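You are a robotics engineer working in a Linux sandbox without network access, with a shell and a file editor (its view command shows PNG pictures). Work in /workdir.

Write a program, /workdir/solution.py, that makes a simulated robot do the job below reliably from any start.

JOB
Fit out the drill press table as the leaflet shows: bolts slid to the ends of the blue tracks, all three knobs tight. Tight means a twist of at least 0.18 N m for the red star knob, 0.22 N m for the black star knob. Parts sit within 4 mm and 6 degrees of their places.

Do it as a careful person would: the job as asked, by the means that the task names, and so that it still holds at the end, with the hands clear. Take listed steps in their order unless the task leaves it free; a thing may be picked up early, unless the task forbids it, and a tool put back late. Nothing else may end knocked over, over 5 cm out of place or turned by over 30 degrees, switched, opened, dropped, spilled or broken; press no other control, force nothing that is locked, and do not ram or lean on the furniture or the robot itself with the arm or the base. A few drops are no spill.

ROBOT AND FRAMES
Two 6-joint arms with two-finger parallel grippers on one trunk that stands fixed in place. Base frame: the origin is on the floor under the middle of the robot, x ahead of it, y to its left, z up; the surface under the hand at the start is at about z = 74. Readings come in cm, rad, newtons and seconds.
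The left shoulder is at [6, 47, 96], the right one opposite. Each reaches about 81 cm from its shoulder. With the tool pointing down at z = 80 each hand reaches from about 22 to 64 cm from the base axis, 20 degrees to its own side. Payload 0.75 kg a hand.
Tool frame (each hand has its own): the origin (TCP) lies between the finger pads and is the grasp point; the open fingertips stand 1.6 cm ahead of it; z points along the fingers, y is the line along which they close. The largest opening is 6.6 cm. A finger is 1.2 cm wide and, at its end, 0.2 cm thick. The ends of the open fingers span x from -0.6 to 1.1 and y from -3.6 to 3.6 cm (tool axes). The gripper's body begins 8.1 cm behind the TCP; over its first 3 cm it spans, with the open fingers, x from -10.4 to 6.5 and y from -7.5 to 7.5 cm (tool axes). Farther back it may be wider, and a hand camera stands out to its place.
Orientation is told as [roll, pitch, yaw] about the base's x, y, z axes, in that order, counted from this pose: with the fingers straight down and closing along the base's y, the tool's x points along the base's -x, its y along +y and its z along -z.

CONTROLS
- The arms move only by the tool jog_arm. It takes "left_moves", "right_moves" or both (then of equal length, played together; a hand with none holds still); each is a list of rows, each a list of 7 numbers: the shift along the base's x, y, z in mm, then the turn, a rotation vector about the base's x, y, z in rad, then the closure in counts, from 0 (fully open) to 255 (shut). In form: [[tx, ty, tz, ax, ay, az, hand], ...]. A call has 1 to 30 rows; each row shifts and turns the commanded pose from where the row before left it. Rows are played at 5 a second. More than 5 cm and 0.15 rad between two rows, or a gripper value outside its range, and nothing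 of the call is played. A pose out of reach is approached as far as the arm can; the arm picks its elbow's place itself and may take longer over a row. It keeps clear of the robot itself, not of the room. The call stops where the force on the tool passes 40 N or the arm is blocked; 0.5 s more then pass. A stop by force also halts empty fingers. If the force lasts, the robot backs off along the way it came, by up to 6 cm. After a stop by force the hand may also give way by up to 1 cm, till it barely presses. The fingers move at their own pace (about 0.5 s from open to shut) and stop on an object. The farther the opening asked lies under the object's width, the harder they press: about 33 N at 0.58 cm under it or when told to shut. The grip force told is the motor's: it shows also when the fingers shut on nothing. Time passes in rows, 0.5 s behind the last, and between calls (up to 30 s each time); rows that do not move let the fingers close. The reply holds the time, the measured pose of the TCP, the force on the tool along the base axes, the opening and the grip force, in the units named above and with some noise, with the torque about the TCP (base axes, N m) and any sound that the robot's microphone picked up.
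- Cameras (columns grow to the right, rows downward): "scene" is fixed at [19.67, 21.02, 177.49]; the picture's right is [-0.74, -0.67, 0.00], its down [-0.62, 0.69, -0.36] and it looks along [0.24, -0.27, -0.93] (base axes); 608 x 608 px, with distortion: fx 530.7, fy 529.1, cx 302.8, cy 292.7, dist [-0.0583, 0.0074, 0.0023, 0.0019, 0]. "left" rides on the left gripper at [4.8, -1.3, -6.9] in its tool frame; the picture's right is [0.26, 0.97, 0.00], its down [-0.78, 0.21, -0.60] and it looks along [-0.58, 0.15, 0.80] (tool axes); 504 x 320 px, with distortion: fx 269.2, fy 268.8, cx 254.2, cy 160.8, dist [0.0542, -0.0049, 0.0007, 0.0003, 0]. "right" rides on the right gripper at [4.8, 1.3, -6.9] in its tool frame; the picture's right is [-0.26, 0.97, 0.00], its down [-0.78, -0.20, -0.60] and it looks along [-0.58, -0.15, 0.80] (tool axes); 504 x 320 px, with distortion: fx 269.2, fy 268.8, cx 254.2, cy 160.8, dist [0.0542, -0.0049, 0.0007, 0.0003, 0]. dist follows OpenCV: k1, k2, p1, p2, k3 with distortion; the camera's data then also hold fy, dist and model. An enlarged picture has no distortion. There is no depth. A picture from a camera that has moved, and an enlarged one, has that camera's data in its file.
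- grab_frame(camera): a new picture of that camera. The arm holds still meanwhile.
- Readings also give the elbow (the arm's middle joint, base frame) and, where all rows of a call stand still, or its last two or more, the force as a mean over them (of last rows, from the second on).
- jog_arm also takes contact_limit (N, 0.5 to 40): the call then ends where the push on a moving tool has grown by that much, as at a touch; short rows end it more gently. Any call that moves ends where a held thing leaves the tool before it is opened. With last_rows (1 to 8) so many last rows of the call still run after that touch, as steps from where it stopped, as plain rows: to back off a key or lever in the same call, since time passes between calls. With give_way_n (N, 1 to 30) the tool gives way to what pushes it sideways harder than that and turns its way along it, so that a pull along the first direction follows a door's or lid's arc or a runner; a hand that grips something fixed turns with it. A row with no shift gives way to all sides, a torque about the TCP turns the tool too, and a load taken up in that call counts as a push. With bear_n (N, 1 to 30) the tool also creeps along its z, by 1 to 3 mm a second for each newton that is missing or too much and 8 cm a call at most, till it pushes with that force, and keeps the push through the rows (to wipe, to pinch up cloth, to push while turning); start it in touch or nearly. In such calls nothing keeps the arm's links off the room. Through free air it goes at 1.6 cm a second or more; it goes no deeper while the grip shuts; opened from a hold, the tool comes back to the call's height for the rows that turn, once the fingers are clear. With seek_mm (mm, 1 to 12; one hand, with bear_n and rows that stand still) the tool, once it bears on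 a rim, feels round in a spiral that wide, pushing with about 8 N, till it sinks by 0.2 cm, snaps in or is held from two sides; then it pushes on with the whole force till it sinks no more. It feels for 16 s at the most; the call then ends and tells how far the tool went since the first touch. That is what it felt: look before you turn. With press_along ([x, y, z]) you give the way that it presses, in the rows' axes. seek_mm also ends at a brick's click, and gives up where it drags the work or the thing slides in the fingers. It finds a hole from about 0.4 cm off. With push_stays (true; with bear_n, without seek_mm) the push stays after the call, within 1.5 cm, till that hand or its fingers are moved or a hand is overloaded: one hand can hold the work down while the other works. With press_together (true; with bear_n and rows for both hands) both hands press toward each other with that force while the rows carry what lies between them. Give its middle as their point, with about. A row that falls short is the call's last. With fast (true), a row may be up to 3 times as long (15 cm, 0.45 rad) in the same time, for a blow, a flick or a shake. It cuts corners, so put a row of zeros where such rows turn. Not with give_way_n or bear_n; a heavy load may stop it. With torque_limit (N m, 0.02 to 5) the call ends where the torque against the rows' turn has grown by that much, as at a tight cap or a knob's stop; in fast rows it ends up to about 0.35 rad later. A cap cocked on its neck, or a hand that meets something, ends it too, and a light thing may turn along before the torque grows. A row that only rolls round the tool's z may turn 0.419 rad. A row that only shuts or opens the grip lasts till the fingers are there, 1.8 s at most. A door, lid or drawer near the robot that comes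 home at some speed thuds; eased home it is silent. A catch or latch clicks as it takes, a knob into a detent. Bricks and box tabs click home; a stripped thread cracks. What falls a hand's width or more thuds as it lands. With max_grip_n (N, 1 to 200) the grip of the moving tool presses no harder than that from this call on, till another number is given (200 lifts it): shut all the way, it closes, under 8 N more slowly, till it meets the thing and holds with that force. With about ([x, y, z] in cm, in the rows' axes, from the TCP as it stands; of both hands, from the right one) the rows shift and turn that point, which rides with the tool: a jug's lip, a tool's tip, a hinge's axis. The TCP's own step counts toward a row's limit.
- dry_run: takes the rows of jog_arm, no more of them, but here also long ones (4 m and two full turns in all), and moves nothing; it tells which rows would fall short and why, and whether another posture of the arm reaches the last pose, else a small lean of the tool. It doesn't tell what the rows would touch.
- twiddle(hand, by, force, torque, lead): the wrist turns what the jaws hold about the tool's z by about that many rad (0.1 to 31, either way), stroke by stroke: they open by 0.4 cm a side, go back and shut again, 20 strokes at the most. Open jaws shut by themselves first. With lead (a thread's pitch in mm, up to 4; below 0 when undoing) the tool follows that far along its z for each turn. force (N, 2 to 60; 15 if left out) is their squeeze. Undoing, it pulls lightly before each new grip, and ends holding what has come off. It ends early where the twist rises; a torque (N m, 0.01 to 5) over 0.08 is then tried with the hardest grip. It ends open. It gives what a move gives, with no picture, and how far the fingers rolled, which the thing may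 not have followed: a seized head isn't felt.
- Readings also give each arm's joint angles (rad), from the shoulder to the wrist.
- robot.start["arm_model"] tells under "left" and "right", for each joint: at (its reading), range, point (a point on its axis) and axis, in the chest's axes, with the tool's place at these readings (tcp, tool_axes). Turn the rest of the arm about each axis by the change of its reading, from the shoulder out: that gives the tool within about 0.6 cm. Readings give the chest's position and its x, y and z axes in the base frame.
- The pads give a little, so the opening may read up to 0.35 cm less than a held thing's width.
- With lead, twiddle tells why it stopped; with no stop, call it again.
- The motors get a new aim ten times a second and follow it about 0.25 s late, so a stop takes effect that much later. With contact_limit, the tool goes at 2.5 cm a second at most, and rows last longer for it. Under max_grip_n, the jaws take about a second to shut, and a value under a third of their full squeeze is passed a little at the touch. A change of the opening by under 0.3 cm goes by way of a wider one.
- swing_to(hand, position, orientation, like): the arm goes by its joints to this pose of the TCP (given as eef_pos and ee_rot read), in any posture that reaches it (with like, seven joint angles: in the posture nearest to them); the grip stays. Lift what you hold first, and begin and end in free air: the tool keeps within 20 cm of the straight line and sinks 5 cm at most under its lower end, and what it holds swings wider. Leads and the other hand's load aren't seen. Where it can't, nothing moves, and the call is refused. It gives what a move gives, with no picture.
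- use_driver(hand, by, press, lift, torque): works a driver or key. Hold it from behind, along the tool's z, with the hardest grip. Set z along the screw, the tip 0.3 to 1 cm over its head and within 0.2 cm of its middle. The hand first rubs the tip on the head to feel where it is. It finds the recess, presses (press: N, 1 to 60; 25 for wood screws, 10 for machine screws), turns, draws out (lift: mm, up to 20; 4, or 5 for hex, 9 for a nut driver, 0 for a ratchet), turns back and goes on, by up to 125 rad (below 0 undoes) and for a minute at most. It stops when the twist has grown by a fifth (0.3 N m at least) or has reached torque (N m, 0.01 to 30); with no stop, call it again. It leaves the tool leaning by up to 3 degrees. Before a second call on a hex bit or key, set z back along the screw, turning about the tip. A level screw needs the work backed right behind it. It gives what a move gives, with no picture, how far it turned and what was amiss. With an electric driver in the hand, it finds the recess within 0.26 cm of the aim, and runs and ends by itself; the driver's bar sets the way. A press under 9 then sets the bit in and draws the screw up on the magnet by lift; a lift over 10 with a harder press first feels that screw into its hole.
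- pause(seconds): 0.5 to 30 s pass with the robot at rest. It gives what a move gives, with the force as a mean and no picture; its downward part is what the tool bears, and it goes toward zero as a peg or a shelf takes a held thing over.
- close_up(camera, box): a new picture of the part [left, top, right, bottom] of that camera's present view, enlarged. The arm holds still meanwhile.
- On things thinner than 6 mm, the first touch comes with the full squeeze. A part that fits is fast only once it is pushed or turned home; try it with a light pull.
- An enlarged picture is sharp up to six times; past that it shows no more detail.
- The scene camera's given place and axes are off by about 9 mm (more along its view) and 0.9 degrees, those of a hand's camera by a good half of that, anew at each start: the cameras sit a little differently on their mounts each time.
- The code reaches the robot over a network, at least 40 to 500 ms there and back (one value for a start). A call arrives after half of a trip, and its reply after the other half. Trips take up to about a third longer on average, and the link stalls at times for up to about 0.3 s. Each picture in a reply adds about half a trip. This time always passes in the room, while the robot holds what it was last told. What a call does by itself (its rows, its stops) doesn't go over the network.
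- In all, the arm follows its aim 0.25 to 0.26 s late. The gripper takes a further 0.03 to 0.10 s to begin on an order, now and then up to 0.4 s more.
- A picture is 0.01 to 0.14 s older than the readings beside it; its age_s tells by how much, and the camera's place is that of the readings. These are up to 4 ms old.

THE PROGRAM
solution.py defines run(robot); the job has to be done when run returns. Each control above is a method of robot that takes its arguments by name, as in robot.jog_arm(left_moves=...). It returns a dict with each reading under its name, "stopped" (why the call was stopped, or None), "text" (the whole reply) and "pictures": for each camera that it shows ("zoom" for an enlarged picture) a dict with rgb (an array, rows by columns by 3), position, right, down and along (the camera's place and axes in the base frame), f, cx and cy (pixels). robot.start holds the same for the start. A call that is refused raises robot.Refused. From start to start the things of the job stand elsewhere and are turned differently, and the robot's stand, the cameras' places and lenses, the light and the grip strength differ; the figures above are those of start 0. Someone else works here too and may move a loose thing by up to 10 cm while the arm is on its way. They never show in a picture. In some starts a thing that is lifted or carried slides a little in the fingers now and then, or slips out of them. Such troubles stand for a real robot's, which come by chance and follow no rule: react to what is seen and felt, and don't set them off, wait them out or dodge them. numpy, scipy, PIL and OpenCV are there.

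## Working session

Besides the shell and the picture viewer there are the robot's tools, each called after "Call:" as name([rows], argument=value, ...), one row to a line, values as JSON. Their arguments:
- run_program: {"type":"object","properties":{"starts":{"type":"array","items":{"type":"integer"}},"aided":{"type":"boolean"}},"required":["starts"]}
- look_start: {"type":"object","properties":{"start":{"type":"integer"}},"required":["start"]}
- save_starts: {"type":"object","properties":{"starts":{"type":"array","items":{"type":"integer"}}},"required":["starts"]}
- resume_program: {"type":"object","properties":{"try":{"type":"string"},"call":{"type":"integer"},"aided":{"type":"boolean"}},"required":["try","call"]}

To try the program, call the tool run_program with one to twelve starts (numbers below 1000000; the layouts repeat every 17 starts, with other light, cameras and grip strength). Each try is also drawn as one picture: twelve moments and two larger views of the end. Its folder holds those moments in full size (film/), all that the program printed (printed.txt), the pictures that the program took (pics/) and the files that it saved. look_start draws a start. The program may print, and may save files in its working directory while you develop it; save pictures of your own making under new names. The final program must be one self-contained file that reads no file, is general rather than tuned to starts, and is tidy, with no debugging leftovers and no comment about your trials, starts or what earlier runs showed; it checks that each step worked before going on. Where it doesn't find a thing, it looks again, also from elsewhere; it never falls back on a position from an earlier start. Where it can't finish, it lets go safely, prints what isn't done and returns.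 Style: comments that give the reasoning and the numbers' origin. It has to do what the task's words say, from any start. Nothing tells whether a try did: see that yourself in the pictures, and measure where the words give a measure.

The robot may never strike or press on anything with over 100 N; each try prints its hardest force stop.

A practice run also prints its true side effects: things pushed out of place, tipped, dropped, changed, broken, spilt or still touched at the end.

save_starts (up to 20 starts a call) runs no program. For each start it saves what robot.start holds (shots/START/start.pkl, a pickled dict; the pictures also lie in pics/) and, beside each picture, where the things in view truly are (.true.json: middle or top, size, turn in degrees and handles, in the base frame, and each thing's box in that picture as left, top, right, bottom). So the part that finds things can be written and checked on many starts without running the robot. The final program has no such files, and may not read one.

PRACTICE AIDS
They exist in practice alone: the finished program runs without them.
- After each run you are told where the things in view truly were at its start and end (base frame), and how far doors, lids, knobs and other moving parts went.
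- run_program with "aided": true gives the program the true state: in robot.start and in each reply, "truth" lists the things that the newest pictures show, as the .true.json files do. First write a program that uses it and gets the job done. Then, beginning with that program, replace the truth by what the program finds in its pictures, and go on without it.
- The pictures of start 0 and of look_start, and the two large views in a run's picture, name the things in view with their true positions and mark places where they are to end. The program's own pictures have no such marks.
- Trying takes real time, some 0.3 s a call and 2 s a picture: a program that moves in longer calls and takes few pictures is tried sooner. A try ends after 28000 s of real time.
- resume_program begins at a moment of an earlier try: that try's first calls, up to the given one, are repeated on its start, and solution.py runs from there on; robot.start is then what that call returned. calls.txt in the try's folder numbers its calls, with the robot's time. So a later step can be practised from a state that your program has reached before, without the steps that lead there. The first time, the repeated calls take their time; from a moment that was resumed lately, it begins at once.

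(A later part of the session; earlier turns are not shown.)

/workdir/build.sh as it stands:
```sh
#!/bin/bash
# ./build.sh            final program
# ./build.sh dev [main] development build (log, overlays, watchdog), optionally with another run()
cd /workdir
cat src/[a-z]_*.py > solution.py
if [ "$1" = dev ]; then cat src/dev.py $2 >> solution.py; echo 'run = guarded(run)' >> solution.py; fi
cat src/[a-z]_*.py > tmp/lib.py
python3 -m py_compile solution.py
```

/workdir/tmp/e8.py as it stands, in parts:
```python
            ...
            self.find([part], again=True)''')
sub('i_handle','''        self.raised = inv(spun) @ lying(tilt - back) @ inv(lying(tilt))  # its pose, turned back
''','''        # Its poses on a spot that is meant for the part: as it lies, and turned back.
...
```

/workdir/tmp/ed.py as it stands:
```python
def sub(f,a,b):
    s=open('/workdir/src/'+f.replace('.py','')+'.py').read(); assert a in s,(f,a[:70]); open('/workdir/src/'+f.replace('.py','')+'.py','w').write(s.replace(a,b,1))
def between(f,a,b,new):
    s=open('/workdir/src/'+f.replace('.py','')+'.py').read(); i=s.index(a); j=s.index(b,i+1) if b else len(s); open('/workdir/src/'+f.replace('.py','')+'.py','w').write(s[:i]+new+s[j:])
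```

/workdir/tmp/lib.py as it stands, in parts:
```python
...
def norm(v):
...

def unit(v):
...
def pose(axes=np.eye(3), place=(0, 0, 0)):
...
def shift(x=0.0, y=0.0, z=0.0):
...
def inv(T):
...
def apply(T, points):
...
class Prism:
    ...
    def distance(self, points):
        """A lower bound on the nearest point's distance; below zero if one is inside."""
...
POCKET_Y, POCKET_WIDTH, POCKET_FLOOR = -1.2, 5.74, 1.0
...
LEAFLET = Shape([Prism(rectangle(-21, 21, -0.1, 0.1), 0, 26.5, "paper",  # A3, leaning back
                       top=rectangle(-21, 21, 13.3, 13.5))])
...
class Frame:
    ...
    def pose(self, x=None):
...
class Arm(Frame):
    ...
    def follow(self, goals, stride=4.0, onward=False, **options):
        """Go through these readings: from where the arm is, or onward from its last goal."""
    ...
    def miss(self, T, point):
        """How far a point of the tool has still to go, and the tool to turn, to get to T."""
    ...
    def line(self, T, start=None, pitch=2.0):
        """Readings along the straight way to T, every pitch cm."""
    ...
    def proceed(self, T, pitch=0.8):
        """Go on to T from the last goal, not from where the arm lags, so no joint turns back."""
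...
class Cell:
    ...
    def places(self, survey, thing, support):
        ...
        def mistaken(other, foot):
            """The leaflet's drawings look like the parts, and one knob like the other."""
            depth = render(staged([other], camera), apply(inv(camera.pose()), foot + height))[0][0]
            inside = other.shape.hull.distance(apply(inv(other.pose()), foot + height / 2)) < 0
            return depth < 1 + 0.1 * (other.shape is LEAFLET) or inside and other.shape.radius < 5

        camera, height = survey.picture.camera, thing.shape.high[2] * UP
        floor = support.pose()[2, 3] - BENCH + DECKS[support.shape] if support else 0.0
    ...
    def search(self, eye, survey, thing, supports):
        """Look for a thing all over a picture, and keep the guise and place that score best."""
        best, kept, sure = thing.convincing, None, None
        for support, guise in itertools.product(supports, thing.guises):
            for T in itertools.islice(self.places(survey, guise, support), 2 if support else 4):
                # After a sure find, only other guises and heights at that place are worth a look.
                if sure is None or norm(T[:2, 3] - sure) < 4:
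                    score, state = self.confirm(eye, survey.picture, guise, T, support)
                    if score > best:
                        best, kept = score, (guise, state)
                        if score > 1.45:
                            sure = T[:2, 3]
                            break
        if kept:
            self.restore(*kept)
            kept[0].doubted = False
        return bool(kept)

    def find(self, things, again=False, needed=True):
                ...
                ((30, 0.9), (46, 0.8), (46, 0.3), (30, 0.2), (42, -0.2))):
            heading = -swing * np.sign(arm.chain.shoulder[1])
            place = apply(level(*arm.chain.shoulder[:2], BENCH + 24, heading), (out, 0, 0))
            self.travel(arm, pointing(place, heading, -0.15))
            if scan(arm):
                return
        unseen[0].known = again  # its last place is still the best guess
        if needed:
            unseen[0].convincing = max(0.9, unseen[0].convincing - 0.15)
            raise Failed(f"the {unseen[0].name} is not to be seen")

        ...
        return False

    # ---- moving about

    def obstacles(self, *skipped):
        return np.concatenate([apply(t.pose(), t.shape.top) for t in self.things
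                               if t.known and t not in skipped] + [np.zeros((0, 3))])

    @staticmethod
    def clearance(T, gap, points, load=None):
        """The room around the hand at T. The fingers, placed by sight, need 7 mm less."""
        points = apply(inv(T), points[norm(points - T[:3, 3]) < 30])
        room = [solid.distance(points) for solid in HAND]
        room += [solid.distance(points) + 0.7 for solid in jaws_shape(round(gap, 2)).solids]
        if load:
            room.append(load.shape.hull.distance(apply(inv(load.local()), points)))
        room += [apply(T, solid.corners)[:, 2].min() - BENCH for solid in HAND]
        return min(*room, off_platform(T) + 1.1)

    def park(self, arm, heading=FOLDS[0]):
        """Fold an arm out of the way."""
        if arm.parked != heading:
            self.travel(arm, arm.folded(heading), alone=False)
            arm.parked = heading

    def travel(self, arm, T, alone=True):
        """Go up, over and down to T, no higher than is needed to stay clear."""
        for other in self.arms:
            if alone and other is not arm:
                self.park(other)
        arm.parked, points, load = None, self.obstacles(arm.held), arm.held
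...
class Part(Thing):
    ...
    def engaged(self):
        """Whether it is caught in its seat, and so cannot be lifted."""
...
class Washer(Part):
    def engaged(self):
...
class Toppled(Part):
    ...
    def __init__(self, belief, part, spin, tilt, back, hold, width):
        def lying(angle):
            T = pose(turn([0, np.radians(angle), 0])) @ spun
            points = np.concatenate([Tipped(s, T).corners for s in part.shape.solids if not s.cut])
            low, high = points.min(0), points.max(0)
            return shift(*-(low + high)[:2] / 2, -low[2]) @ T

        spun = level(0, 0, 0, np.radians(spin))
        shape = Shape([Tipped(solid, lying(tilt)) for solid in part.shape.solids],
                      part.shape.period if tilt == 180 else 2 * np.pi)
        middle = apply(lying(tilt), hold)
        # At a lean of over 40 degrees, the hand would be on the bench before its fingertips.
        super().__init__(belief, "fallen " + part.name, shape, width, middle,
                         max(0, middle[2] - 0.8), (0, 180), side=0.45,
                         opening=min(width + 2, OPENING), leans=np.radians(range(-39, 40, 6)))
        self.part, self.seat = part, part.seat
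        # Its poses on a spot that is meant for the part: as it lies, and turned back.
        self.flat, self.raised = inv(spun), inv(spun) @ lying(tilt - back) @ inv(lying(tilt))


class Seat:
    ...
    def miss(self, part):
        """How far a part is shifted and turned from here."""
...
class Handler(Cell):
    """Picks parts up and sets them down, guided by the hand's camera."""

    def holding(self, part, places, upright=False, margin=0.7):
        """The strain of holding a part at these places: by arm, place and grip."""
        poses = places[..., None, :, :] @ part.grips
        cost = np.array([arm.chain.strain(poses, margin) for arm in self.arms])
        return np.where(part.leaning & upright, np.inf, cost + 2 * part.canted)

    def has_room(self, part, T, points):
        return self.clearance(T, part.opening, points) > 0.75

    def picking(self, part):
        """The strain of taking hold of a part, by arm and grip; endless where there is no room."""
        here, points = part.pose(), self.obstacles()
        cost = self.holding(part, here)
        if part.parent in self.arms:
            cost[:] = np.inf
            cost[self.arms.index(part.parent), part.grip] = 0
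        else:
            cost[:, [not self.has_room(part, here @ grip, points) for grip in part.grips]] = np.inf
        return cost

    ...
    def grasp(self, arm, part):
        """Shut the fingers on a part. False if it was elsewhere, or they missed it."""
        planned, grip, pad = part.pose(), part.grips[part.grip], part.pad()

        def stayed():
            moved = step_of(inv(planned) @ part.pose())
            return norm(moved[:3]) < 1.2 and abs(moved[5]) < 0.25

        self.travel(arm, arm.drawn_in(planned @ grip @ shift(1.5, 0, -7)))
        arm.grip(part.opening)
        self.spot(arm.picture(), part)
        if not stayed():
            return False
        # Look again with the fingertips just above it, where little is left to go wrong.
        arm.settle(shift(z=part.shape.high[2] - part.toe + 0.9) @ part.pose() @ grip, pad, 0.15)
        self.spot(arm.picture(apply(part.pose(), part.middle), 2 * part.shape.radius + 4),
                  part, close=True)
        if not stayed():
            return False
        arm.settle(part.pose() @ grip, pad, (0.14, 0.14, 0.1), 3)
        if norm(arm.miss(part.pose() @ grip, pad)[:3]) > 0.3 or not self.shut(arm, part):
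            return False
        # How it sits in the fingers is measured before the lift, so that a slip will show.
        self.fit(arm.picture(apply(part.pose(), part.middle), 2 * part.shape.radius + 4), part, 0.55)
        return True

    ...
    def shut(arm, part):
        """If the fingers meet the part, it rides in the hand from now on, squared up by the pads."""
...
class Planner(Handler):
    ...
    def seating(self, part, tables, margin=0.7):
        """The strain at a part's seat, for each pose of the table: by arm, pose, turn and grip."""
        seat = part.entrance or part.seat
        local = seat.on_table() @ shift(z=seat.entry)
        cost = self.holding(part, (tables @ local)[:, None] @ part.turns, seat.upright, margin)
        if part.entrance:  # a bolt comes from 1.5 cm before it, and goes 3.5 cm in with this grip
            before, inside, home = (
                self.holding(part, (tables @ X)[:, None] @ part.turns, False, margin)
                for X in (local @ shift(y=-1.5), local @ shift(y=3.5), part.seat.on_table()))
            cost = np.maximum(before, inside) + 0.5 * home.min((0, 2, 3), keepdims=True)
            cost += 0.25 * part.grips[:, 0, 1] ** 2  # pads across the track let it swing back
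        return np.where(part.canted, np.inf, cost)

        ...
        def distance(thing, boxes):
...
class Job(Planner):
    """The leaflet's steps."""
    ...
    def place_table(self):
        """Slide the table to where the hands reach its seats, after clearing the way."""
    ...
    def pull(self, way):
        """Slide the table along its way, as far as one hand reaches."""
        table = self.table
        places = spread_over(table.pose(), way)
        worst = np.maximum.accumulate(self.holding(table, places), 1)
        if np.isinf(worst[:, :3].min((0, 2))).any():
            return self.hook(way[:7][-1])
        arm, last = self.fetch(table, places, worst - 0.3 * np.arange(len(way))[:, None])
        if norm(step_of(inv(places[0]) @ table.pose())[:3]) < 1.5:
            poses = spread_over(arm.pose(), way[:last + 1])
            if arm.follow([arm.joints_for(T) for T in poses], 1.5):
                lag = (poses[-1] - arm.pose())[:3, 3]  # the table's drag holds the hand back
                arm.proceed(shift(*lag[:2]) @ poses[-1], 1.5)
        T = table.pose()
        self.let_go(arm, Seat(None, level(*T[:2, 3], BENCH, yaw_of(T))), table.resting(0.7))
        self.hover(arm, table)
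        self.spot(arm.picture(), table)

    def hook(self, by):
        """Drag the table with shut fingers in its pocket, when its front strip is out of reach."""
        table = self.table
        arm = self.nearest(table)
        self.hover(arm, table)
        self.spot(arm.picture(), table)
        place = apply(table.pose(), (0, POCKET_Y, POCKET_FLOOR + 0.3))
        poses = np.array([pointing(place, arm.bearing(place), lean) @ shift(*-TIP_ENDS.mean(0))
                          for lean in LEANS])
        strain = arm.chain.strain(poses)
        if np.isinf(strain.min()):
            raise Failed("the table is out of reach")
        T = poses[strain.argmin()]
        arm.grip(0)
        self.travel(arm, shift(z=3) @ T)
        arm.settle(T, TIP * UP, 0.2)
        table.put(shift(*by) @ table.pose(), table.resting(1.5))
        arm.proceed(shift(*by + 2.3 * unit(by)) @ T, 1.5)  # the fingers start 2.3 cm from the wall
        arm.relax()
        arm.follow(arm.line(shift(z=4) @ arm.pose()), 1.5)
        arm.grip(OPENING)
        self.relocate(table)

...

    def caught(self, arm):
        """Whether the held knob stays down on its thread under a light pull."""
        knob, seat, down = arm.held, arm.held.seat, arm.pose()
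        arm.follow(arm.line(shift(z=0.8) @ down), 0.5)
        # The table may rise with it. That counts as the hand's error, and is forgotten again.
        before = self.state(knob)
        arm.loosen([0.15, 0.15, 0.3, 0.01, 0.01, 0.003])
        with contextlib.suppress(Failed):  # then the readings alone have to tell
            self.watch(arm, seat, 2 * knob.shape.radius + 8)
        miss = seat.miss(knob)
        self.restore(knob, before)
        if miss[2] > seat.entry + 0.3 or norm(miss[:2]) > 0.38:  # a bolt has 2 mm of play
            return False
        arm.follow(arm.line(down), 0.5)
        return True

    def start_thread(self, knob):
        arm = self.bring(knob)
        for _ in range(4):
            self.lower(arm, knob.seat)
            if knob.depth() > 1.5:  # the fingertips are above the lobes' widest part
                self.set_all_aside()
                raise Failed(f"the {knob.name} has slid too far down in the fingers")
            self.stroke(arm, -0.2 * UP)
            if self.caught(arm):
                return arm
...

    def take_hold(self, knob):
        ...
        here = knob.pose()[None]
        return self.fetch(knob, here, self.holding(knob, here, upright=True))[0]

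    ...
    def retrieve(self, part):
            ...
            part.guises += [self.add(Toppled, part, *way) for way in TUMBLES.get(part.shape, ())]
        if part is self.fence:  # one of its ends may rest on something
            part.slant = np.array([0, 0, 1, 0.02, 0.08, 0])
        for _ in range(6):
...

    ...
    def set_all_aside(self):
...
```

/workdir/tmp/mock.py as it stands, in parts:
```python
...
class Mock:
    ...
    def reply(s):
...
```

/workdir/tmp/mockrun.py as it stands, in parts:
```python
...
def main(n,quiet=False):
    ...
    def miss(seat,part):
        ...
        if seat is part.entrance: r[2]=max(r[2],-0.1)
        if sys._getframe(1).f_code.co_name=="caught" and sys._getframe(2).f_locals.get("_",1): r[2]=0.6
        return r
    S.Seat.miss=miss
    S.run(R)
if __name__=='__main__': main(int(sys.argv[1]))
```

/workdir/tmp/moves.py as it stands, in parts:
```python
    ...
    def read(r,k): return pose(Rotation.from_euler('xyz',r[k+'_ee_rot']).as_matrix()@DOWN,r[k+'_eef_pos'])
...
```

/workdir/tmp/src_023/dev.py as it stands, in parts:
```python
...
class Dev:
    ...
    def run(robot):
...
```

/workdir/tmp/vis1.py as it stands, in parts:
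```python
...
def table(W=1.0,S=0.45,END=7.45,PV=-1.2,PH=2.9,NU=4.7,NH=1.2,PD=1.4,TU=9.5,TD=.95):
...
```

```bash
cd /workdir; grep -h '!!' runs/01[5-9]_*/trace.txt runs/02[0-2]_*/trace.txt | sed 's/\[[0-9]* t[0-9]*\]//' | cut -c1-110 | sort | uniq -c | sort -rn | head -30
```

```text
     27  !! Trying again: there is no place for the table where the hands reach all its seats. <>
     10  !! Trying again: the black knob is not to be seen. <>
      9  !! Trying again: the fence is not where it was. <stop  -1.00, black -1.00, black -1.00, red k -1.00, fence 0.
      8  !! Trying again: the washer does not sit in its place. <>
      8  !! Trying again: the fence is not to be seen. <hardw -1.00, stop  -1.00, black -1.00, black -1.00, red k -1.0
      6  !! Trying again: the washer could not be gripped. <>
      6  !! Trying again: the red knob is not to be seen. <hardw -1.00, table -1.00, hardw -1.00, table -1.00, hardw -
      6  !! Trying again: the black knob does not get tight. <>
      5  !! Trying again: the washer is not to be seen. <hardw 1.00, stop  -1.00, black -1.00, black -1.00, red k -1.0
      5  !! Trying again: the fence has slid back. <>
      5  !! Trying again: the black knob is not where it was. <>
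      5  !! Trying again: the black knob is not to be seen. <red k 0.86, table -1.00, hardw -1.00, stop  -1.00, red k 
      4  !! Trying again: the hardware board is not where it was. <stop  -1.00, black -1.00, black -1.00, red k -1.00,
      4  !! Trying again: the fence is not where it was. <fence 0.01 0.01>
      4  !! Trying again: the fence is not where it was. <>
      4  !! Giving up: there is no place for the table where the hands reach all its seats. <>
      3  !! Trying again: the red knob is not where it was. <red k -1.00 -1.00>
      3  !! Trying again: the bolt does not go into its track. <>
      2  !! Trying again: the fence is not to be seen. <hardw 1.00, stop  -1.00, black -1.00, black -1.00, red k -1.00
      2  !! Trying again: the fence does not sit in its place. <>
      2  !! Trying again: the bolt is not where it was. <bolt 0.32 -1.00>
      2  !! Trying again: the black knob is not to be made out in the hand. <black 0.30 0.54 0.45 0.39 0.45, black 0.3
      2  !! Trying again: the arm is blocked on its way. <>
      1  !! Trying again: the washer is not where it was. <washe 0.50 0.39, washe 0.17 0.19>
      1  !! Trying again: the washer is not where it was. <washe 0.35 0.41>
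      1  !! Trying again: the washer is not where it was. <washe 0.11 0.55>
      1  !! Trying again: the washer is not where it was. <washe 0.11 0.51>
      1  !! Trying again: the washer is not where it was. <washe 0.06 0.45>
      1  !! Trying again: the washer is not where it was. <washe 0.06 0.39>
      1  !! Trying again: the washer is not where it was. <table 0.99, fence 0.99, bolt -1.00, washe 0.35 0.35>
```

```bash
cd /workdir && cat > tmp/e30.py <<'EOF'
from ed import *
between('k_job','    def caught(self, arm):','    def start_thread','''    @staticmethod
    def caught(arm):
        """Whether the held knob stays down on its thread under a light pull, or a firmer one.

        A free hand rises to within 0.35 cm of its aim, and its friction reads as 6 to 10 N.
        """
        down = arm.pose()
        for lift, rise, pull in ((0.8, 0.3, 12), (1.8, 1.1, 13.5)):
            arm.follow(arm.line(shift(z=lift) @ down), 0.5)
            if (arm.pose() - down)[2, 3] < rise or -arm.reply[arm.side + "_force"][2] > pull:
                arm.follow(arm.line(down), 0.5)
                return True
        return False

''')
sub('k_job','''        if np.isinf(worst[:, :3].min((0, 2))).any():
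            return''','''        if self.insert not in self.undone or np.isinf(worst[:, :3].min((0, 2))).any():
            return''')
sub('k_job','''        """Drag the table with shut fingers in its pocket, when its front strip is out of reach."""''',
 '''        """Drag the table with shut fingers in its pocket, when its strip cannot be gripped."""''')
sub('k_job','''        place = apply(table.pose(), (0, POCKET_Y, POCKET_FLOOR + 0.3))
''','''        # The insert leaves only the notches beside it. The slack is the fingers' way to the wall.
        aside, slack = (0, 2.3) if self.insert in self.undone else (3.78, 0.6)
        aside *= np.sign(apply(inv(table.pose()), arm.chain.shoulder)[0])
        place = apply(table.pose(), (aside, POCKET_Y, POCKET_FLOOR + 0.3))
''')
sub('k_job','''        arm.proceed(shift(*by + 2.3 * unit(by)) @ T, 1.5)  # the fingers start 2.3 cm from the wall
''','''        arm.proceed(shift(*by + slack * unit(by)) @ T, 1.5)
''')
sub('k_job','''        seat = part.entrance or part.seat
        for detours_made in range(3):
''','''        seat = part.entrance or part.seat
        if np.isinf(self.seating(part, self.table.pose()[None])).all():  # the table has moved
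            self.set_all_aside()
            self.place_table()
        for detours_made in range(3):
''')
sub('k_job','self.holding(knob, here, upright=True))[0]','self.holding(knob, here, upright=True, margin=0))[0]')
sub('i_handle','''        cost = self.holding(part, here)
        if part.parent in self.arms:''','''        cost = self.holding(part, here, margin=0 if part.engaged() else 0.7)
        if part.parent in self.arms:''')
EOF
PYTHONPATH=tmp python3 tmp/e30.py && cat tmp/t15.py && ls runs/023_start201/*.pkl runs/023_start206/*.pkl | tr '\n' ' '; grep -n 'confirm\|search\|!!' runs/023_start201/trace.txt | cut -c1-200 | sed -n 8,40p
```

```text
"""search with guises on the recorded wide pictures after a relocate snapshot"""
import sys; sys.path.insert(0,'/workdir/tmp')
from redo import *
from replay import picture
f=glob.glob('/workdir/runs/'+sys.argv[1])[0]; count=int(sys.argv[2])
for g in glob.glob('o*.jpg'): os.remove(g)
job,name,a,k=load(f); R=job.robot.r; thing=a[0]; n0=R.i
for t in job.things: t.guises=[t]; t.slant=np.zeros(6)
thing.guises+=[job.add(S.Toppled,thing,*w) for w in S.TUMBLES.get(thing.shape,())]
if thing is job.fence: thing.slant=np.array([0,0,1,.02,.08,0])
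x0,P0=job.belief.x.copy(),job.belief.P.copy()
wide=[i for i in R.files if i>n0 and R.log[i][0]=='grab_frame'][:count]
for i in wide:
    job.belief.x,job.belief.P=x0.copy(),P0.copy(); cam=R.log[i][1]['camera']; R.i=i-1; S.Dev.n=i-1
    eye=job if cam=='scene' else job.arms[cam=='right']
    pic=eye.picture()
    class E:
        def picture(s,*a): return pic
    for g in thing.guises: g.known=False
    job.gauge(pic); t0=time.time()
    try: sv=S.Survey(pic)
    except S.Failed as e: print(i,cam,e); continue
    sup=[None]+[t for t in job.things if t.known and t.shape in S.DECKS and t.shape.radius>thing.shape.radius]
    ok=job.search(E(),sv,thing,sup); g=[g for g in thing.guises if g.known]
    print('==',i,cam,ok,'%.0fs'%(time.time()-t0),[(thing.guises.index(x),x.parent and x.parent.name,x.pose()[:3,3],round(np.degrees(S.yaw_of(x.pose())))) for x in g],S.truth_for(thing) and [S.truth_for(thing)[k] for k in ('centre','yaw','tilt')])
    for x in g: job.fit(pic,x,0.3)
runs/023_start201/log.pkl runs/023_start201/s0000_survey.pkl runs/023_start201/s0005_calibrate.pkl runs/023_start201/s0010_calibrate.pkl runs/023_start201/s0038_grasp.pkl runs/023_start201/s0038_place_table.pkl runs/023_start201/s0038_route.pkl runs/023_start201/s0038_set_aside.pkl runs/023_start201/s0050_watch.pkl runs/023_start201/s0053_watch.pkl runs/023_start201/s0055_watch.pkl runs/023_start201/s0060_inspect.pkl runs/023_start201/s0062_grasp.pkl runs/023_start201/s0062_set_aside.pkl runs/023_start201/s0075_watch.pkl runs/023_start201/s0078_watch.pkl runs/023_start201/s0080_watch.pkl runs/023_start201/s0085_inspect.pkl runs/023_start201/s0087_grasp.pkl runs/023_start201/s0087_pull.pkl runs/023_start201/s0087_route.pkl runs/023_start201/s0111_fit_bolt.pkl runs/023_start201/s0111_grasp.pkl runs/023_start201/s0111_route.pkl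 runs/023_start201/s0129_recover.pkl runs/023_start201/s0131_relocate.pkl runs/023_start201/s0131_retrieve.pkl runs/023_start201/s0177_recover.pkl runs/023_start201/s0177_stand_up.pkl runs/023_start201/s0179_relocate.pkl runs/023_start201/s0179_retrieve.pkl runs/023_start201/s0209_recover.pkl runs/023_start201/s0209_stand_up.pkl runs/023_start201/s0211_relocate.pkl runs/023_start201/s0211_retrieve.pkl runs/023_start201/s0260_recover.pkl runs/023_start201/s0260_stand_up.pkl runs/023_start201/s0262_relocate.pkl runs/023_start201/s0262_retrieve.pkl runs/023_start201/s0294_recover.pkl runs/023_start201/s0294_stand_up.pkl runs/023_start201/s0296_relocate.pkl runs/023_start201/s0296_retrieve.pkl runs/023_start201/s0311_grasp.pkl runs/023_start201/s0311_stand_up.pkl runs/023_start201/s0315_recover.pkl runs/023_start201/s0317_relocate.pkl runs/023_start201/s0317_retrieve.pkl runs/023_start201/s0329_grasp.pkl runs/023_start201/s0329_stand_up.pkl runs/023_start201/s0369_grasp.pkl runs/023_start201/s0369_stand_up.pkl runs/023_start201/s0382_grasp.pkl runs/023_start201/s0387_recover.pkl runs/023_start201/s0389_relocate.pkl runs/023_start201/s0389_retrieve.pkl runs/023_start201/s0409_stand_up.pkl runs/023_start206/log.pkl runs/023_start206/s0000_survey.pkl runs/023_start206/s0005_calibrate.pkl runs/023_start206/s0010_calibrate.pkl runs/023_start206/s0038_grasp.pkl runs/023_start206/s0038_place_table.pkl runs/023_start206/s0038_route.pkl runs/023_start206/s0038_set_aside.pkl runs/023_start206/s0056_recover.pkl runs/023_start206/s0058_relocate.pkl runs/023_start206/s0058_retrieve.pkl runs/023_start206/s0062_grasp.pkl runs/023_start206/s0062_place_table.pkl runs/023_start206/s0062_route.pkl runs/023_start206/s0062_set_aside.pkl runs/023_start206/s0074_watch.pkl runs/023_start206/s0077_watch.pkl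 runs/023_start206/s0079_watch.pkl runs/023_start206/s0084_inspect.pkl runs/023_start206/s0086_grasp.pkl runs/023_start206/s0086_set_aside.pkl runs/023_start206/s0101_recover.pkl runs/023_start206/s0103_relocate.pkl runs/023_start206/s0103_retrieve.pkl runs/023_start206/s0126_grasp.pkl runs/023_start206/s0126_place_table.pkl runs/023_start206/s0126_pull.pkl runs/023_start206/s0126_route.pkl runs/023_start206/s0145_fit_bolt.pkl runs/023_start206/s0145_grasp.pkl runs/023_start206/s0145_route.pkl runs/023_start206/s0161_recover.pkl runs/023_start206/s0163_relocate.pkl runs/023_start206/s0163_retrieve.pkl runs/023_start206/s0173_grasp.pkl runs/023_start206/s0173_stand_up.pkl runs/023_start206/s0184_recover.pkl runs/023_start206/s0186_relocate.pkl runs/023_start206/s0186_retrieve.pkl runs/023_start206/s0202_fit_bolt.pkl runs/023_start206/s0202_grasp.pkl runs/023_start206/s0214_watch.pkl runs/023_start206/s0216_watch.pkl runs/023_start206/s0219_watch.pkl runs/023_start206/s0221_watch.pkl runs/023_start206/s0227_inspect.pkl runs/023_start206/s0230_grasp.pkl runs/023_start206/s0230_push_home.pkl runs/023_start206/s0244_inspect.pkl runs/023_start206/s0247_fit_bolt.pkl runs/023_start206/s0247_grasp.pkl runs/023_start206/s0259_watch.pkl runs/023_start206/s0261_watch.pkl runs/023_start206/s0264_watch.pkl runs/023_start206/s0266_watch.pkl runs/023_start206/s0272_inspect.pkl runs/023_start206/s0275_grasp.pkl runs/023_start206/s0275_push_home.pkl runs/023_start206/s0289_inspect.pkl runs/023_start206/s0292_fit_plain.pkl runs/023_start206/s0292_grasp.pkl runs/023_start206/s0305_watch.pkl runs/023_start206/s0308_watch.pkl runs/023_start206/s0310_watch.pkl runs/023_start206/s0315_inspect.pkl runs/023_start206/s0318_fit_plain.pkl runs/023_start206/s0318_grasp.pkl runs/023_start206/s0334_recover.pkl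 runs/023_start206/s0336_relocate.pkl runs/023_start206/s0336_retrieve.pkl runs/023_start206/s0351_recover.pkl runs/023_start206/s0351_stand_up.pkl runs/023_start206/s0353_relocate.pkl runs/023_start206/s0353_retrieve.pkl runs/023_start206/s0366_recover.pkl runs/023_start206/s0366_stand_up.pkl runs/023_start206/s0368_relocate.pkl runs/023_start206/s0368_retrieve.pkl runs/023_start206/s0381_recover.pkl runs/023_start206/s0381_stand_up.pkl runs/023_start206/s0383_relocate.pkl runs/023_start206/s0383_retrieve.pkl runs/023_start206/s0396_recover.pkl runs/023_start206/s0396_stand_up.pkl runs/023_start206/s0398_relocate.pkl runs/023_start206/s0398_retrieve.pkl runs/023_start206/s0411_recover.pkl runs/023_start206/s0411_stand_up.pkl runs/023_start206/s0413_relocate.pkl runs/023_start206/s0413_retrieve.pkl runs/023_start206/s0426_recover.pkl runs/023_start206/s0426_stand_up.pkl runs/023_start206/s0428_relocate.pkl runs/023_start206/s0428_retrieve.pkl runs/023_start206/s0441_stand_up.pkl 10:   confirm #19 insert [57.85 43.43 74.  ] 0.99 1.95
11:   confirm #20 stop block [36.24 36.22 74.  ] 0.80 1.63
12:   confirm #21 black knob [ 40.   -16.14  74.  ] 0.85 1.64
13:   confirm #22 black knob [ 30.84 -31.32  74.  ] 0.81 1.60
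14:   confirm #23 red knob [40.93 -5.37 74.  ] 0.88 1.83
35:[129 t267] !! Trying again: the bolt is not where it was. <>
37:   confirm #135 bolt [65. -1. 74.] 0.25 0.00
38:   confirm #136 bolt [64.   7.5 74. ] 0.12 0.00
39:   confirm #137 bolt [ 51. -20.  74.] 0.19 0.00
40:   confirm #138 bolt [65.5  5.  74. ] 0.07 0.00
41:   confirm #139 fallen bolt1 [64.02 15.52 74.  ] 0.04 0.08 0.00
42:   confirm #140 fallen bolt1 [60.38 -9.34 74.  ] 0.20 0.09 0.00
43:   confirm #141 fallen bolt1 [ 56.32 -10.86  74.  ] 0.08 0.10 0.00
44:   confirm #142 fallen bolt1 [66.59 21.14 74.  ] 0.19 0.10 0.00
45:   confirm #143 bolt [ 50.43 -19.4   75.41] 0.39 0.00
46:   confirm #144 fallen bolt1 [ 60.11 -29.56  75.41] 0.32 0.31 0.00
47:   confirm #145 fallen bolt1 [ 51.5  -18.38  75.41] 0.26 0.29 0.00
48:   confirm #149 bolt [ 55. -19.  74.] 0.19 0.00
49:   confirm #150 bolt [ 51. -20.  74.] 0.17 0.00
50:   confirm #151 bolt [ 61. -32.  74.] 0.45 1.06
51:   confirm #152 bolt [ 56.  -32.5  74. ] 0.32 0.00
52:   confirm #153 fallen bolt1 [28.5 12.5 74. ] 0.20 0.13 0.00
53:   confirm #154 fallen bolt1 [ 62.5 -48.5  74. ] 0.20 0.09 0.00
54:   confirm #155 fallen bolt1 [32.  47.5 74. ] 0.03 0.09 0.00
55:   confirm #156 fallen bolt1 [ 56. -43.  74.] 0.11 0.12 0.00
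56:   confirm #157 bolt [ 50.5  -19.5   75.41] 0.31 0.00
57:   confirm #158 bolt [ 54.5  -18.    75.41] 0.34 0.00
58:   confirm #159 fallen bolt1 [ 60.   -36.    75.41] 0.33 0.41 0.00
59:   confirm #160 fallen bolt1 [ 61.5  -33.5   75.41] 0.43 0.27 0.76
60:   confirm #166 bolt [12.5 26.5 74. ] 0.42 0.00
61:   confirm #167 bolt [ 51. -20.  74.] 0.17 0.00
62:   confirm #168 bolt [ 55. -19.  74.] 0.17 0.00
63:   confirm #169 bolt [ 61.  -32.5  74. ] 0.32 0.00
```

```bash
cd /workdir && cat > tmp/e31.py <<'EOF'
from ed import *
sub('h_cell','''        best, kept, sure = thing.convincing, None, None
''','''        best, kept, sure = 0, None, None
''')
sub('h_cell','''                    if score > best:
                        best, kept = score, (guise, state)''','''                    if score > max(best, guise.convincing):
                        best, kept = score, (guise, state)''')
sub('h_cell','''            unseen[0].convincing = max(0.9, unseen[0].convincing - 0.15)
''','''            for guise in unseen[0].guises:
                guise.convincing = max(0.9, guise.convincing - 0.15)
''')
sub('i_handle','''        self.part, self.seat = part, part.seat
''','''        self.part, self.seat = part, part.seat
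        self.convincing = 1.42  # with so many ways to lie, chance finds reach 1.35
''')
sub('i_handle','''    """Picks parts up and sets them down, guided by the hand's camera."""

''','''    """Picks parts up and sets them down, guided by the hand's camera."""

    unreached = ()  # tool poses that the robot has refused, to keep clear of itself

''')
sub('i_handle','''        return np.where(part.leaning & upright, np.inf, cost + 2 * part.canted)''',
'''        for T in self.unreached:
            cost += 5 * (norm(poses[..., :3, 3] - T[:3, 3]) < 6) * (poses[..., 2] @ T[:, 2] > 0.95)
        return np.where(part.leaning & upright, np.inf, cost + 2 * part.canted)''')
sub('i_handle','''        if norm(arm.miss(part.pose() @ grip, pad)[:3]) > 0.3 or not self.shut(arm, part):
''','''        miss = norm(arm.miss(part.pose() @ grip, pad)[:3])
        if miss > 2:
            self.unreached += (part.pose() @ grip,)
        if miss > 0.3 or not self.shut(arm, part):
''')
EOF
PYTHONPATH=tmp python3 tmp/e31.py && ./build.sh dev && cd tmp/w && grep -n 'confirm\|!!' ../../runs/023_start206/trace.txt | awk -F'#' '{split($2,a," "); if (a[1]>=336 && a[1]<=351) print}' | cut -c1-120; sed -i 's/np.array(\[0,0,1,.02,.08,0\])/np.array([0,0,float(os.environ.get("Z",1)),.02,.08,0])/' ../t15.py; for z in 1 2.5; do Z=$z timeout 250 python3 ../t15.py '023_start206/s0336_relocate.pkl' 2 2>&1 | grep 'confirm\|==' | cut -c1-200; done
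```

```text
119:   confirm #340 fence [60. 48. 74.] 0.03 0.01 0.05 0.03 0.00
120:   confirm #341 fence [57.5 46.  74. ] 0.05 0.01 0.04 0.12 0.00
121:   confirm #342 fence [30.5 44.  74. ] 0.06 0.01 -1.00 0.10 0.00
122:   confirm #343 fence [49.5 58.5 74. ] 0.15 0.01 0.16 0.01 0.00
123:   confirm #344 fallen fence1 [45.5 47.  74. ] 0.49 0.01 0.52 0.53 1.33
124:   confirm #345 fallen fence1 [41.  42.5 74. ] 0.37 0.25 0.32 0.01 0.00
125:   confirm #346 fallen fence1 [58. 43. 74.] 0.07 0.01 0.06 0.01 0.00
126:   confirm #347 fallen fence1 [30.5 47.5 74. ] 0.13 0.01 0.04 0.01 0.00
127:   confirm #348 fallen fence2 [46. 47. 74.] 0.42 0.01 0.38 0.01 0.00
128:   confirm #349 fallen fence2 [58. 43. 74.] 0.03 0.04 0.04 0.01 0.00
129:   confirm #350 fallen fence2 [32. 48. 74.] 0.09 0.01 0.10 0.01 0.00
130:   confirm #351 fallen fence2 [58.5 39.5 74. ] 0.10 0.01 0.17 0.01 0.00
   confirm #339 fence [60. 48. 74.] 0.03 0.04 0.05 0.03 0.00
   confirm #339 fence [57.5 46.  74. ] 0.05 0.05 0.04 0.05 0.00
   confirm #339 fence [30.5 44.  74. ] 0.06 0.10 -1.00 -1.00 0.00
   confirm #339 fence [49.5 58.5 74. ] 0.15 0.15 0.16 0.16 0.00
   confirm #339 fallen fence1 [45.5 47.  74. ] 0.49 0.46 0.48 0.47 1.30
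   confirm #339 fallen fence1 [41.  42.5 74. ] 0.37 0.34 0.32 0.32 0.00
   confirm #339 fallen fence1 [58. 43. 74.] 0.07 0.07 0.06 0.06 0.00
   confirm #339 fallen fence1 [30.5 47.5 74. ] 0.13 0.08 0.04 0.04 0.00
   confirm #339 fallen fence2 [46. 47. 74.] 0.42 0.42 0.38 0.38 0.00
   confirm #339 fallen fence2 [58. 43. 74.] 0.03 0.03 0.04 0.04 0.00
   confirm #339 fallen fence2 [32. 48. 74.] 0.09 0.09 0.10 0.10 0.00
   confirm #339 fallen fence2 [58.5 39.5 74. ] 0.10 0.10 0.17 0.17 0.00
== 339 scene False 15s [] [[43.3, 44.7, 80.6], -154.0, 0]
   confirm #354 fence [60. 48. 74.] 0.05 0.05 0.03 0.03 0.00
   confirm #354 fence [30.5 44.  74. ] 0.06 0.06 -1.00 -1.00 0.00
   confirm #354 fence [49.5 58.5 74. ] 0.14 0.15 0.19 0.14 0.00
   confirm #354 fence [61.5 42.5 74. ] 0.18 0.12 0.15 0.05 0.00
   confirm #354 fallen fence1 [44.5 46.5 74. ] 0.45 0.45 0.50 0.47 1.30
   confirm #354 fallen fence1 [41.  42.5 74. ] 0.37 0.34 0.33 0.34 0.00
   confirm #354 fallen fence1 [58. 43. 74.] 0.07 0.07 0.06 0.07 0.00
   confirm #354 fallen fence1 [30.5 47.5 74. ] 0.09 0.14 0.13 0.07 0.00
   confirm #354 fallen fence2 [46. 47. 74.] 0.42 0.39 0.38 0.38 0.00
   confirm #354 fallen fence2 [58.5 43.5 74. ] 0.01 -1.00 0.04 0.04 0.00
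   confirm #354 fallen fence2 [32. 48. 74.] 0.09 0.09 0.05 0.05 0.00
   confirm #354 fallen fence2 [58.5 39.5 74. ] 0.11 0.11 0.17 0.17 0.00
== 354 scene False 15s [] [[43.3, 44.7, 80.6], -154.0, 0]
   confirm #339 fence [60. 48. 74.] 0.04 0.04 0.03 0.03 0.00
   confirm #339 fence [57.5 46.  74. ] 0.05 0.06 0.05 0.05 0.00
   confirm #339 fence [30.5 44.  74. ] 0.07 0.15 -1.00 -1.00 0.00
   confirm #339 fence [49.5 58.5 74. ] 0.14 0.15 0.16 0.16 0.00
   confirm #339 fallen fence1 [45.5 47.  74. ] 0.49 0.46 0.48 0.47 1.30
   confirm #339 fallen fence1 [41.  42.5 74. ] 0.37 0.34 0.32 0.32 0.00
   confirm #339 fallen fence1 [58. 43. 74.] 0.07 0.07 0.06 0.06 0.00
   confirm #339 fallen fence1 [30.5 47.5 74. ] 0.13 0.08 0.04 0.04 0.00
   confirm #339 fallen fence2 [46. 47. 74.] 0.42 0.42 0.38 0.38 0.00
   confirm #339 fallen fence2 [58. 43. 74.] 0.03 0.03 0.04 0.04 0.00
   confirm #339 fallen fence2 [32. 48. 74.] 0.09 0.09 0.10 0.10 0.00
   confirm #339 fallen fence2 [58.5 39.5 74. ] 0.10 0.10 0.17 0.17 0.00
== 339 scene False 15s [] [[43.3, 44.7, 80.6], -154.0, 0]
   confirm #354 fence [60. 48. 74.] 0.03 0.04 0.03 0.04 0.00
   confirm #354 fence [30.5 44.  74. ] 0.06 0.07 -1.00 -1.00 0.00
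   confirm #354 fence [49.5 58.5 74. ] 0.13 0.13 0.16 0.16 0.00
   confirm #354 fence [61.5 42.5 74. ] 0.17 0.14 0.06 0.05 0.00
   confirm #354 fallen fence1 [44.5 46.5 74. ] 0.45 0.45 0.50 0.47 1.30
   confirm #354 fallen fence1 [41.  42.5 74. ] 0.37 0.34 0.33 0.34 0.00
   confirm #354 fallen fence1 [58. 43. 74.] 0.07 0.07 0.06 0.07 0.00
   confirm #354 fallen fence1 [30.5 47.5 74. ] 0.09 0.14 0.13 0.07 0.00
   confirm #354 fallen fence2 [46. 47. 74.] 0.42 0.39 0.38 0.38 0.00
   confirm #354 fallen fence2 [58.5 43.5 74. ] 0.01 -1.00 0.04 0.04 0.00
   confirm #354 fallen fence2 [32. 48. 74.] 0.09 0.09 0.05 0.05 0.00
   confirm #354 fallen fence2 [58.5 39.5 74. ] 0.11 0.11 0.17 0.17 0.00
== 354 scene False 16s [] [[43.3, 44.7, 80.6], -154.0, 0]
```

```bash
cd /workdir && cat > tmp/e32.py <<'EOF'
from ed import *
sub('h_cell','''            return depth < 1 + 0.1 * (other.shape is LEAFLET) or inside and other.shape.radius < 5
''','''            small = max(thing.shape.radius, other.shape.radius) < 5
            return depth < 1 + 0.1 * (other.shape is LEAFLET) or inside and small
''')
EOF
PYTHONPATH=tmp python3 tmp/e32.py && ./build.sh dev && cd tmp/w && for z in 1 2.5; do Z=$z timeout 250 python3 ../t15.py '023_start206/s0336_relocate.pkl' 2 2>&1 | grep 'confirm.*1\.[0-9][0-9]$\|==' | cut -c1-200; done; grep -n 'confirm\|!!' ../../runs/023_start206/trace.txt | awk -F'#' '{split($2,a," "); if (a[1]>=163 && a[1]<=202) print}' | cut -c1-120
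```

```text
   confirm #339 fence [44.5 45.5 74. ] 1.00 0.99 0.99 0.99 1.89
   confirm #339 fallen fence1 [45.5 47.  74. ] 0.49 0.46 0.48 0.47 1.30
== 339 scene True 6s [(0, None, array([44.26, 45.13, 76.91]), -154)] [[43.3, 44.7, 80.6], -154.0, 0]
   confirm #354 fence [44.5 45.5 74. ] 1.00 0.99 0.99 0.99 1.88
   confirm #354 fallen fence1 [44.5 46.5 74. ] 0.45 0.45 0.50 0.47 1.30
== 354 scene True 6s [(0, None, array([44.27, 45.14, 76.88]), -154)] [[43.3, 44.7, 80.6], -154.0, 0]
   confirm #339 fence [44.5 45.5 74. ] 0.99 0.89 0.91 0.91 1.81
   confirm #339 fallen fence1 [45.5 47.  74. ] 0.49 0.46 0.48 0.47 1.30
== 339 scene True 6s [(0, None, array([44.09, 44.98, 77.62]), -154)] [[43.3, 44.7, 80.6], -154.0, 0]
   confirm #354 fence [44.5 45.5 74. ] 0.99 0.87 0.91 0.81 1.76
   confirm #354 fallen fence1 [44.5 46.5 74. ] 0.45 0.45 0.50 0.47 1.30
== 354 scene True 6s [(0, None, array([44.11, 44.99, 77.45]), 26)] [[43.3, 44.7, 80.6], -154.0, 0]
66:   confirm #167 bolt [43.  15.5 74. ] 0.75 1.45
67:   confirm #168 bolt [64.5 12.5 74. ] 0.21 0.00
68:   confirm #169 bolt [62.5 18.5 74. ] 0.15 0.00
69:   confirm #170 bolt [61.5 14.5 74. ] 0.19 0.00
70:   confirm #171 fallen bolt1 [44.07 14.42 74.  ] 0.88 0.29 1.62
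71:   confirm #172 bolt [43.59 14.89 76.4 ] 0.30 0.00
72:   confirm #173 fallen bolt1 [43.09 15.38 76.4 ] 0.54 0.32 1.26
77:   confirm #191 bolt [42. 15. 74.] 0.15 0.00
78:   confirm #192 bolt [63.  17.5 74. ] 0.09 0.00
79:   confirm #193 bolt [65. 13. 74.] 0.16 0.00
80:   confirm #194 bolt [64.   7.5 74. ] 0.17 0.00
81:   confirm #195 fallen bolt1 [56.42  3.53 74.  ] 0.28 0.17 0.00
82:   confirm #196 fallen bolt1 [ 62.89 -16.45  74.  ] 0.21 0.27 0.00
83:   confirm #197 fallen bolt1 [57.45 37.51 74.  ] 0.22 0.15 0.00
84:   confirm #198 fallen bolt1 [61.43 17.02 74.  ] 0.19 0.16 0.00
85:   confirm #199 bolt [40.43 16.03 76.4 ] 0.84 1.37
86:   confirm #200 bolt [42.93 14.02 76.4 ] 0.43 0.81
87:   confirm #201 fallen bolt1 [41.93 15.02 76.4 ] 0.58 0.32 0.93
88:   confirm #202 fallen bolt1 [45.92  5.5  76.4 ] 0.19 0.42 0.00
```

```bash
cd /workdir && cat > tmp/e33.py <<'EOF'
from ed import *
sub('h_cell','''            inside = other.shape.hull.distance(apply(inv(other.pose()), foot + height / 2)) < 0
            small = max(thing.shape.radius, other.shape.radius) < 5
            return depth < 1 + 0.1 * (other.shape is LEAFLET) or inside and small
''','''            inside = other.shape.hull.distance(apply(inv(other.pose()), foot + height / 4)) < 0
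            if other.shape is LEAFLET:
                return depth < 1.1
            return depth < 1 or inside and other is not support and thing.shape.radius < 5
''')
sub('k_job','''        if part is self.fence:  # one of its ends may rest on something
            part.slant = np.array([0, 0, 1, 0.02, 0.08, 0])''','''        if part is self.fence:  # it may rest on something, or one of its ends
            part.slant = np.array([0, 0, 1.5, 0.02, 0.08, 0])''')
EOF
PYTHONPATH=tmp python3 tmp/e33.py && python3 - <<'EOF'
s=open('/workdir/tmp/mockrun.py').read()
s=s.replace('''        if sys._getframe(1).f_code.co_name=="caught" and sys._getframe(2).f_locals.get("_",1): r[2]=0.6
''','').replace("    S.run(R)\n","""    c=S.Job.caught
    S.Job.caught=staticmethod(lambda a:(c(a),True)[1])
    S.run(R)
""")
open('/workdir/tmp/mockrun.py','w').write(s)
EOF
grep -n 'caught' src/dev.py; grep -n 'force' tmp/mock.py; ./build.sh dev && bash tmp/mockall.sh 2 9; tail -3 tmp/w/m2.txt | cut -c1-200; sed -n 1,166p src/dev.py | grep -n 'wrap\|for name' | head -20
```

```text
22:            r[k+'_force']=[0,0,0]; r[k+'_torque']=[0,0,0]; r[k+'_gripper_force']=0; r[k+'_joint angles']=list(np.insert(a['c'].signs*q,2,0))
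2: aside: block knob knob knob  pulls 1 leans lst0 lbl0 lta0 lbo18 lbo0 lbo25 lbo0 lin0 lfe0 lwa36 rwa0 lbl0 rbl18 lbl0 lst0 rre0 lre0   end; pictures
9: aside: bel bel bel knob knob  pulls 1 leans lin0 rta25 rbo10 lbo18 lbo10 rbo0 rbo0 lin0 lfe0 rwa0 lwa10 rwa0 rbl0 lbl0 rbl0 lst0 rre0 lre0   end; pictures
[772 t1408] inspect True [0. 0. 0.] red knob bel [2.5  6.24 8.28] y-131 t0.0 | true-bel [-49.1   24.92  -7.18] y-10 tilt 0 <>
All parts are in place and the knobs are tight.
end; pictures 162 cpu 35 real 36
69:        B = level(*b['centre'][:2], BENCH, yaw_of(job.table.pose()) + np.clip(wrap(np.radians(b['yaw']) - yaw_of(job.table.pose())), -1, 1) * (abs(wrap(np.radians(b['yaw']) - yaw_of(job.table.pose()))) > .02))
70:        s += ' | true-bel %s y%.0f tilt %s' % (apply(inv(B), a['centre']) - c, np.degrees(wrap(np.radians(a['yaw'] - b['yaw']) - yaw_of(T), part.shape.period)), a['tilt'])
116:            x = min(ts, key=lambda x: norm(P[:2, 3] - x['centre'][:2])); out.append('%s %.1f/%.0f' % (t.name[:3], norm(P[:2, 3] - x['centre'][:2]), np.degrees(wrap(yaw_of(P) - np.radians(x['yaw']), t.shape.period))))
```

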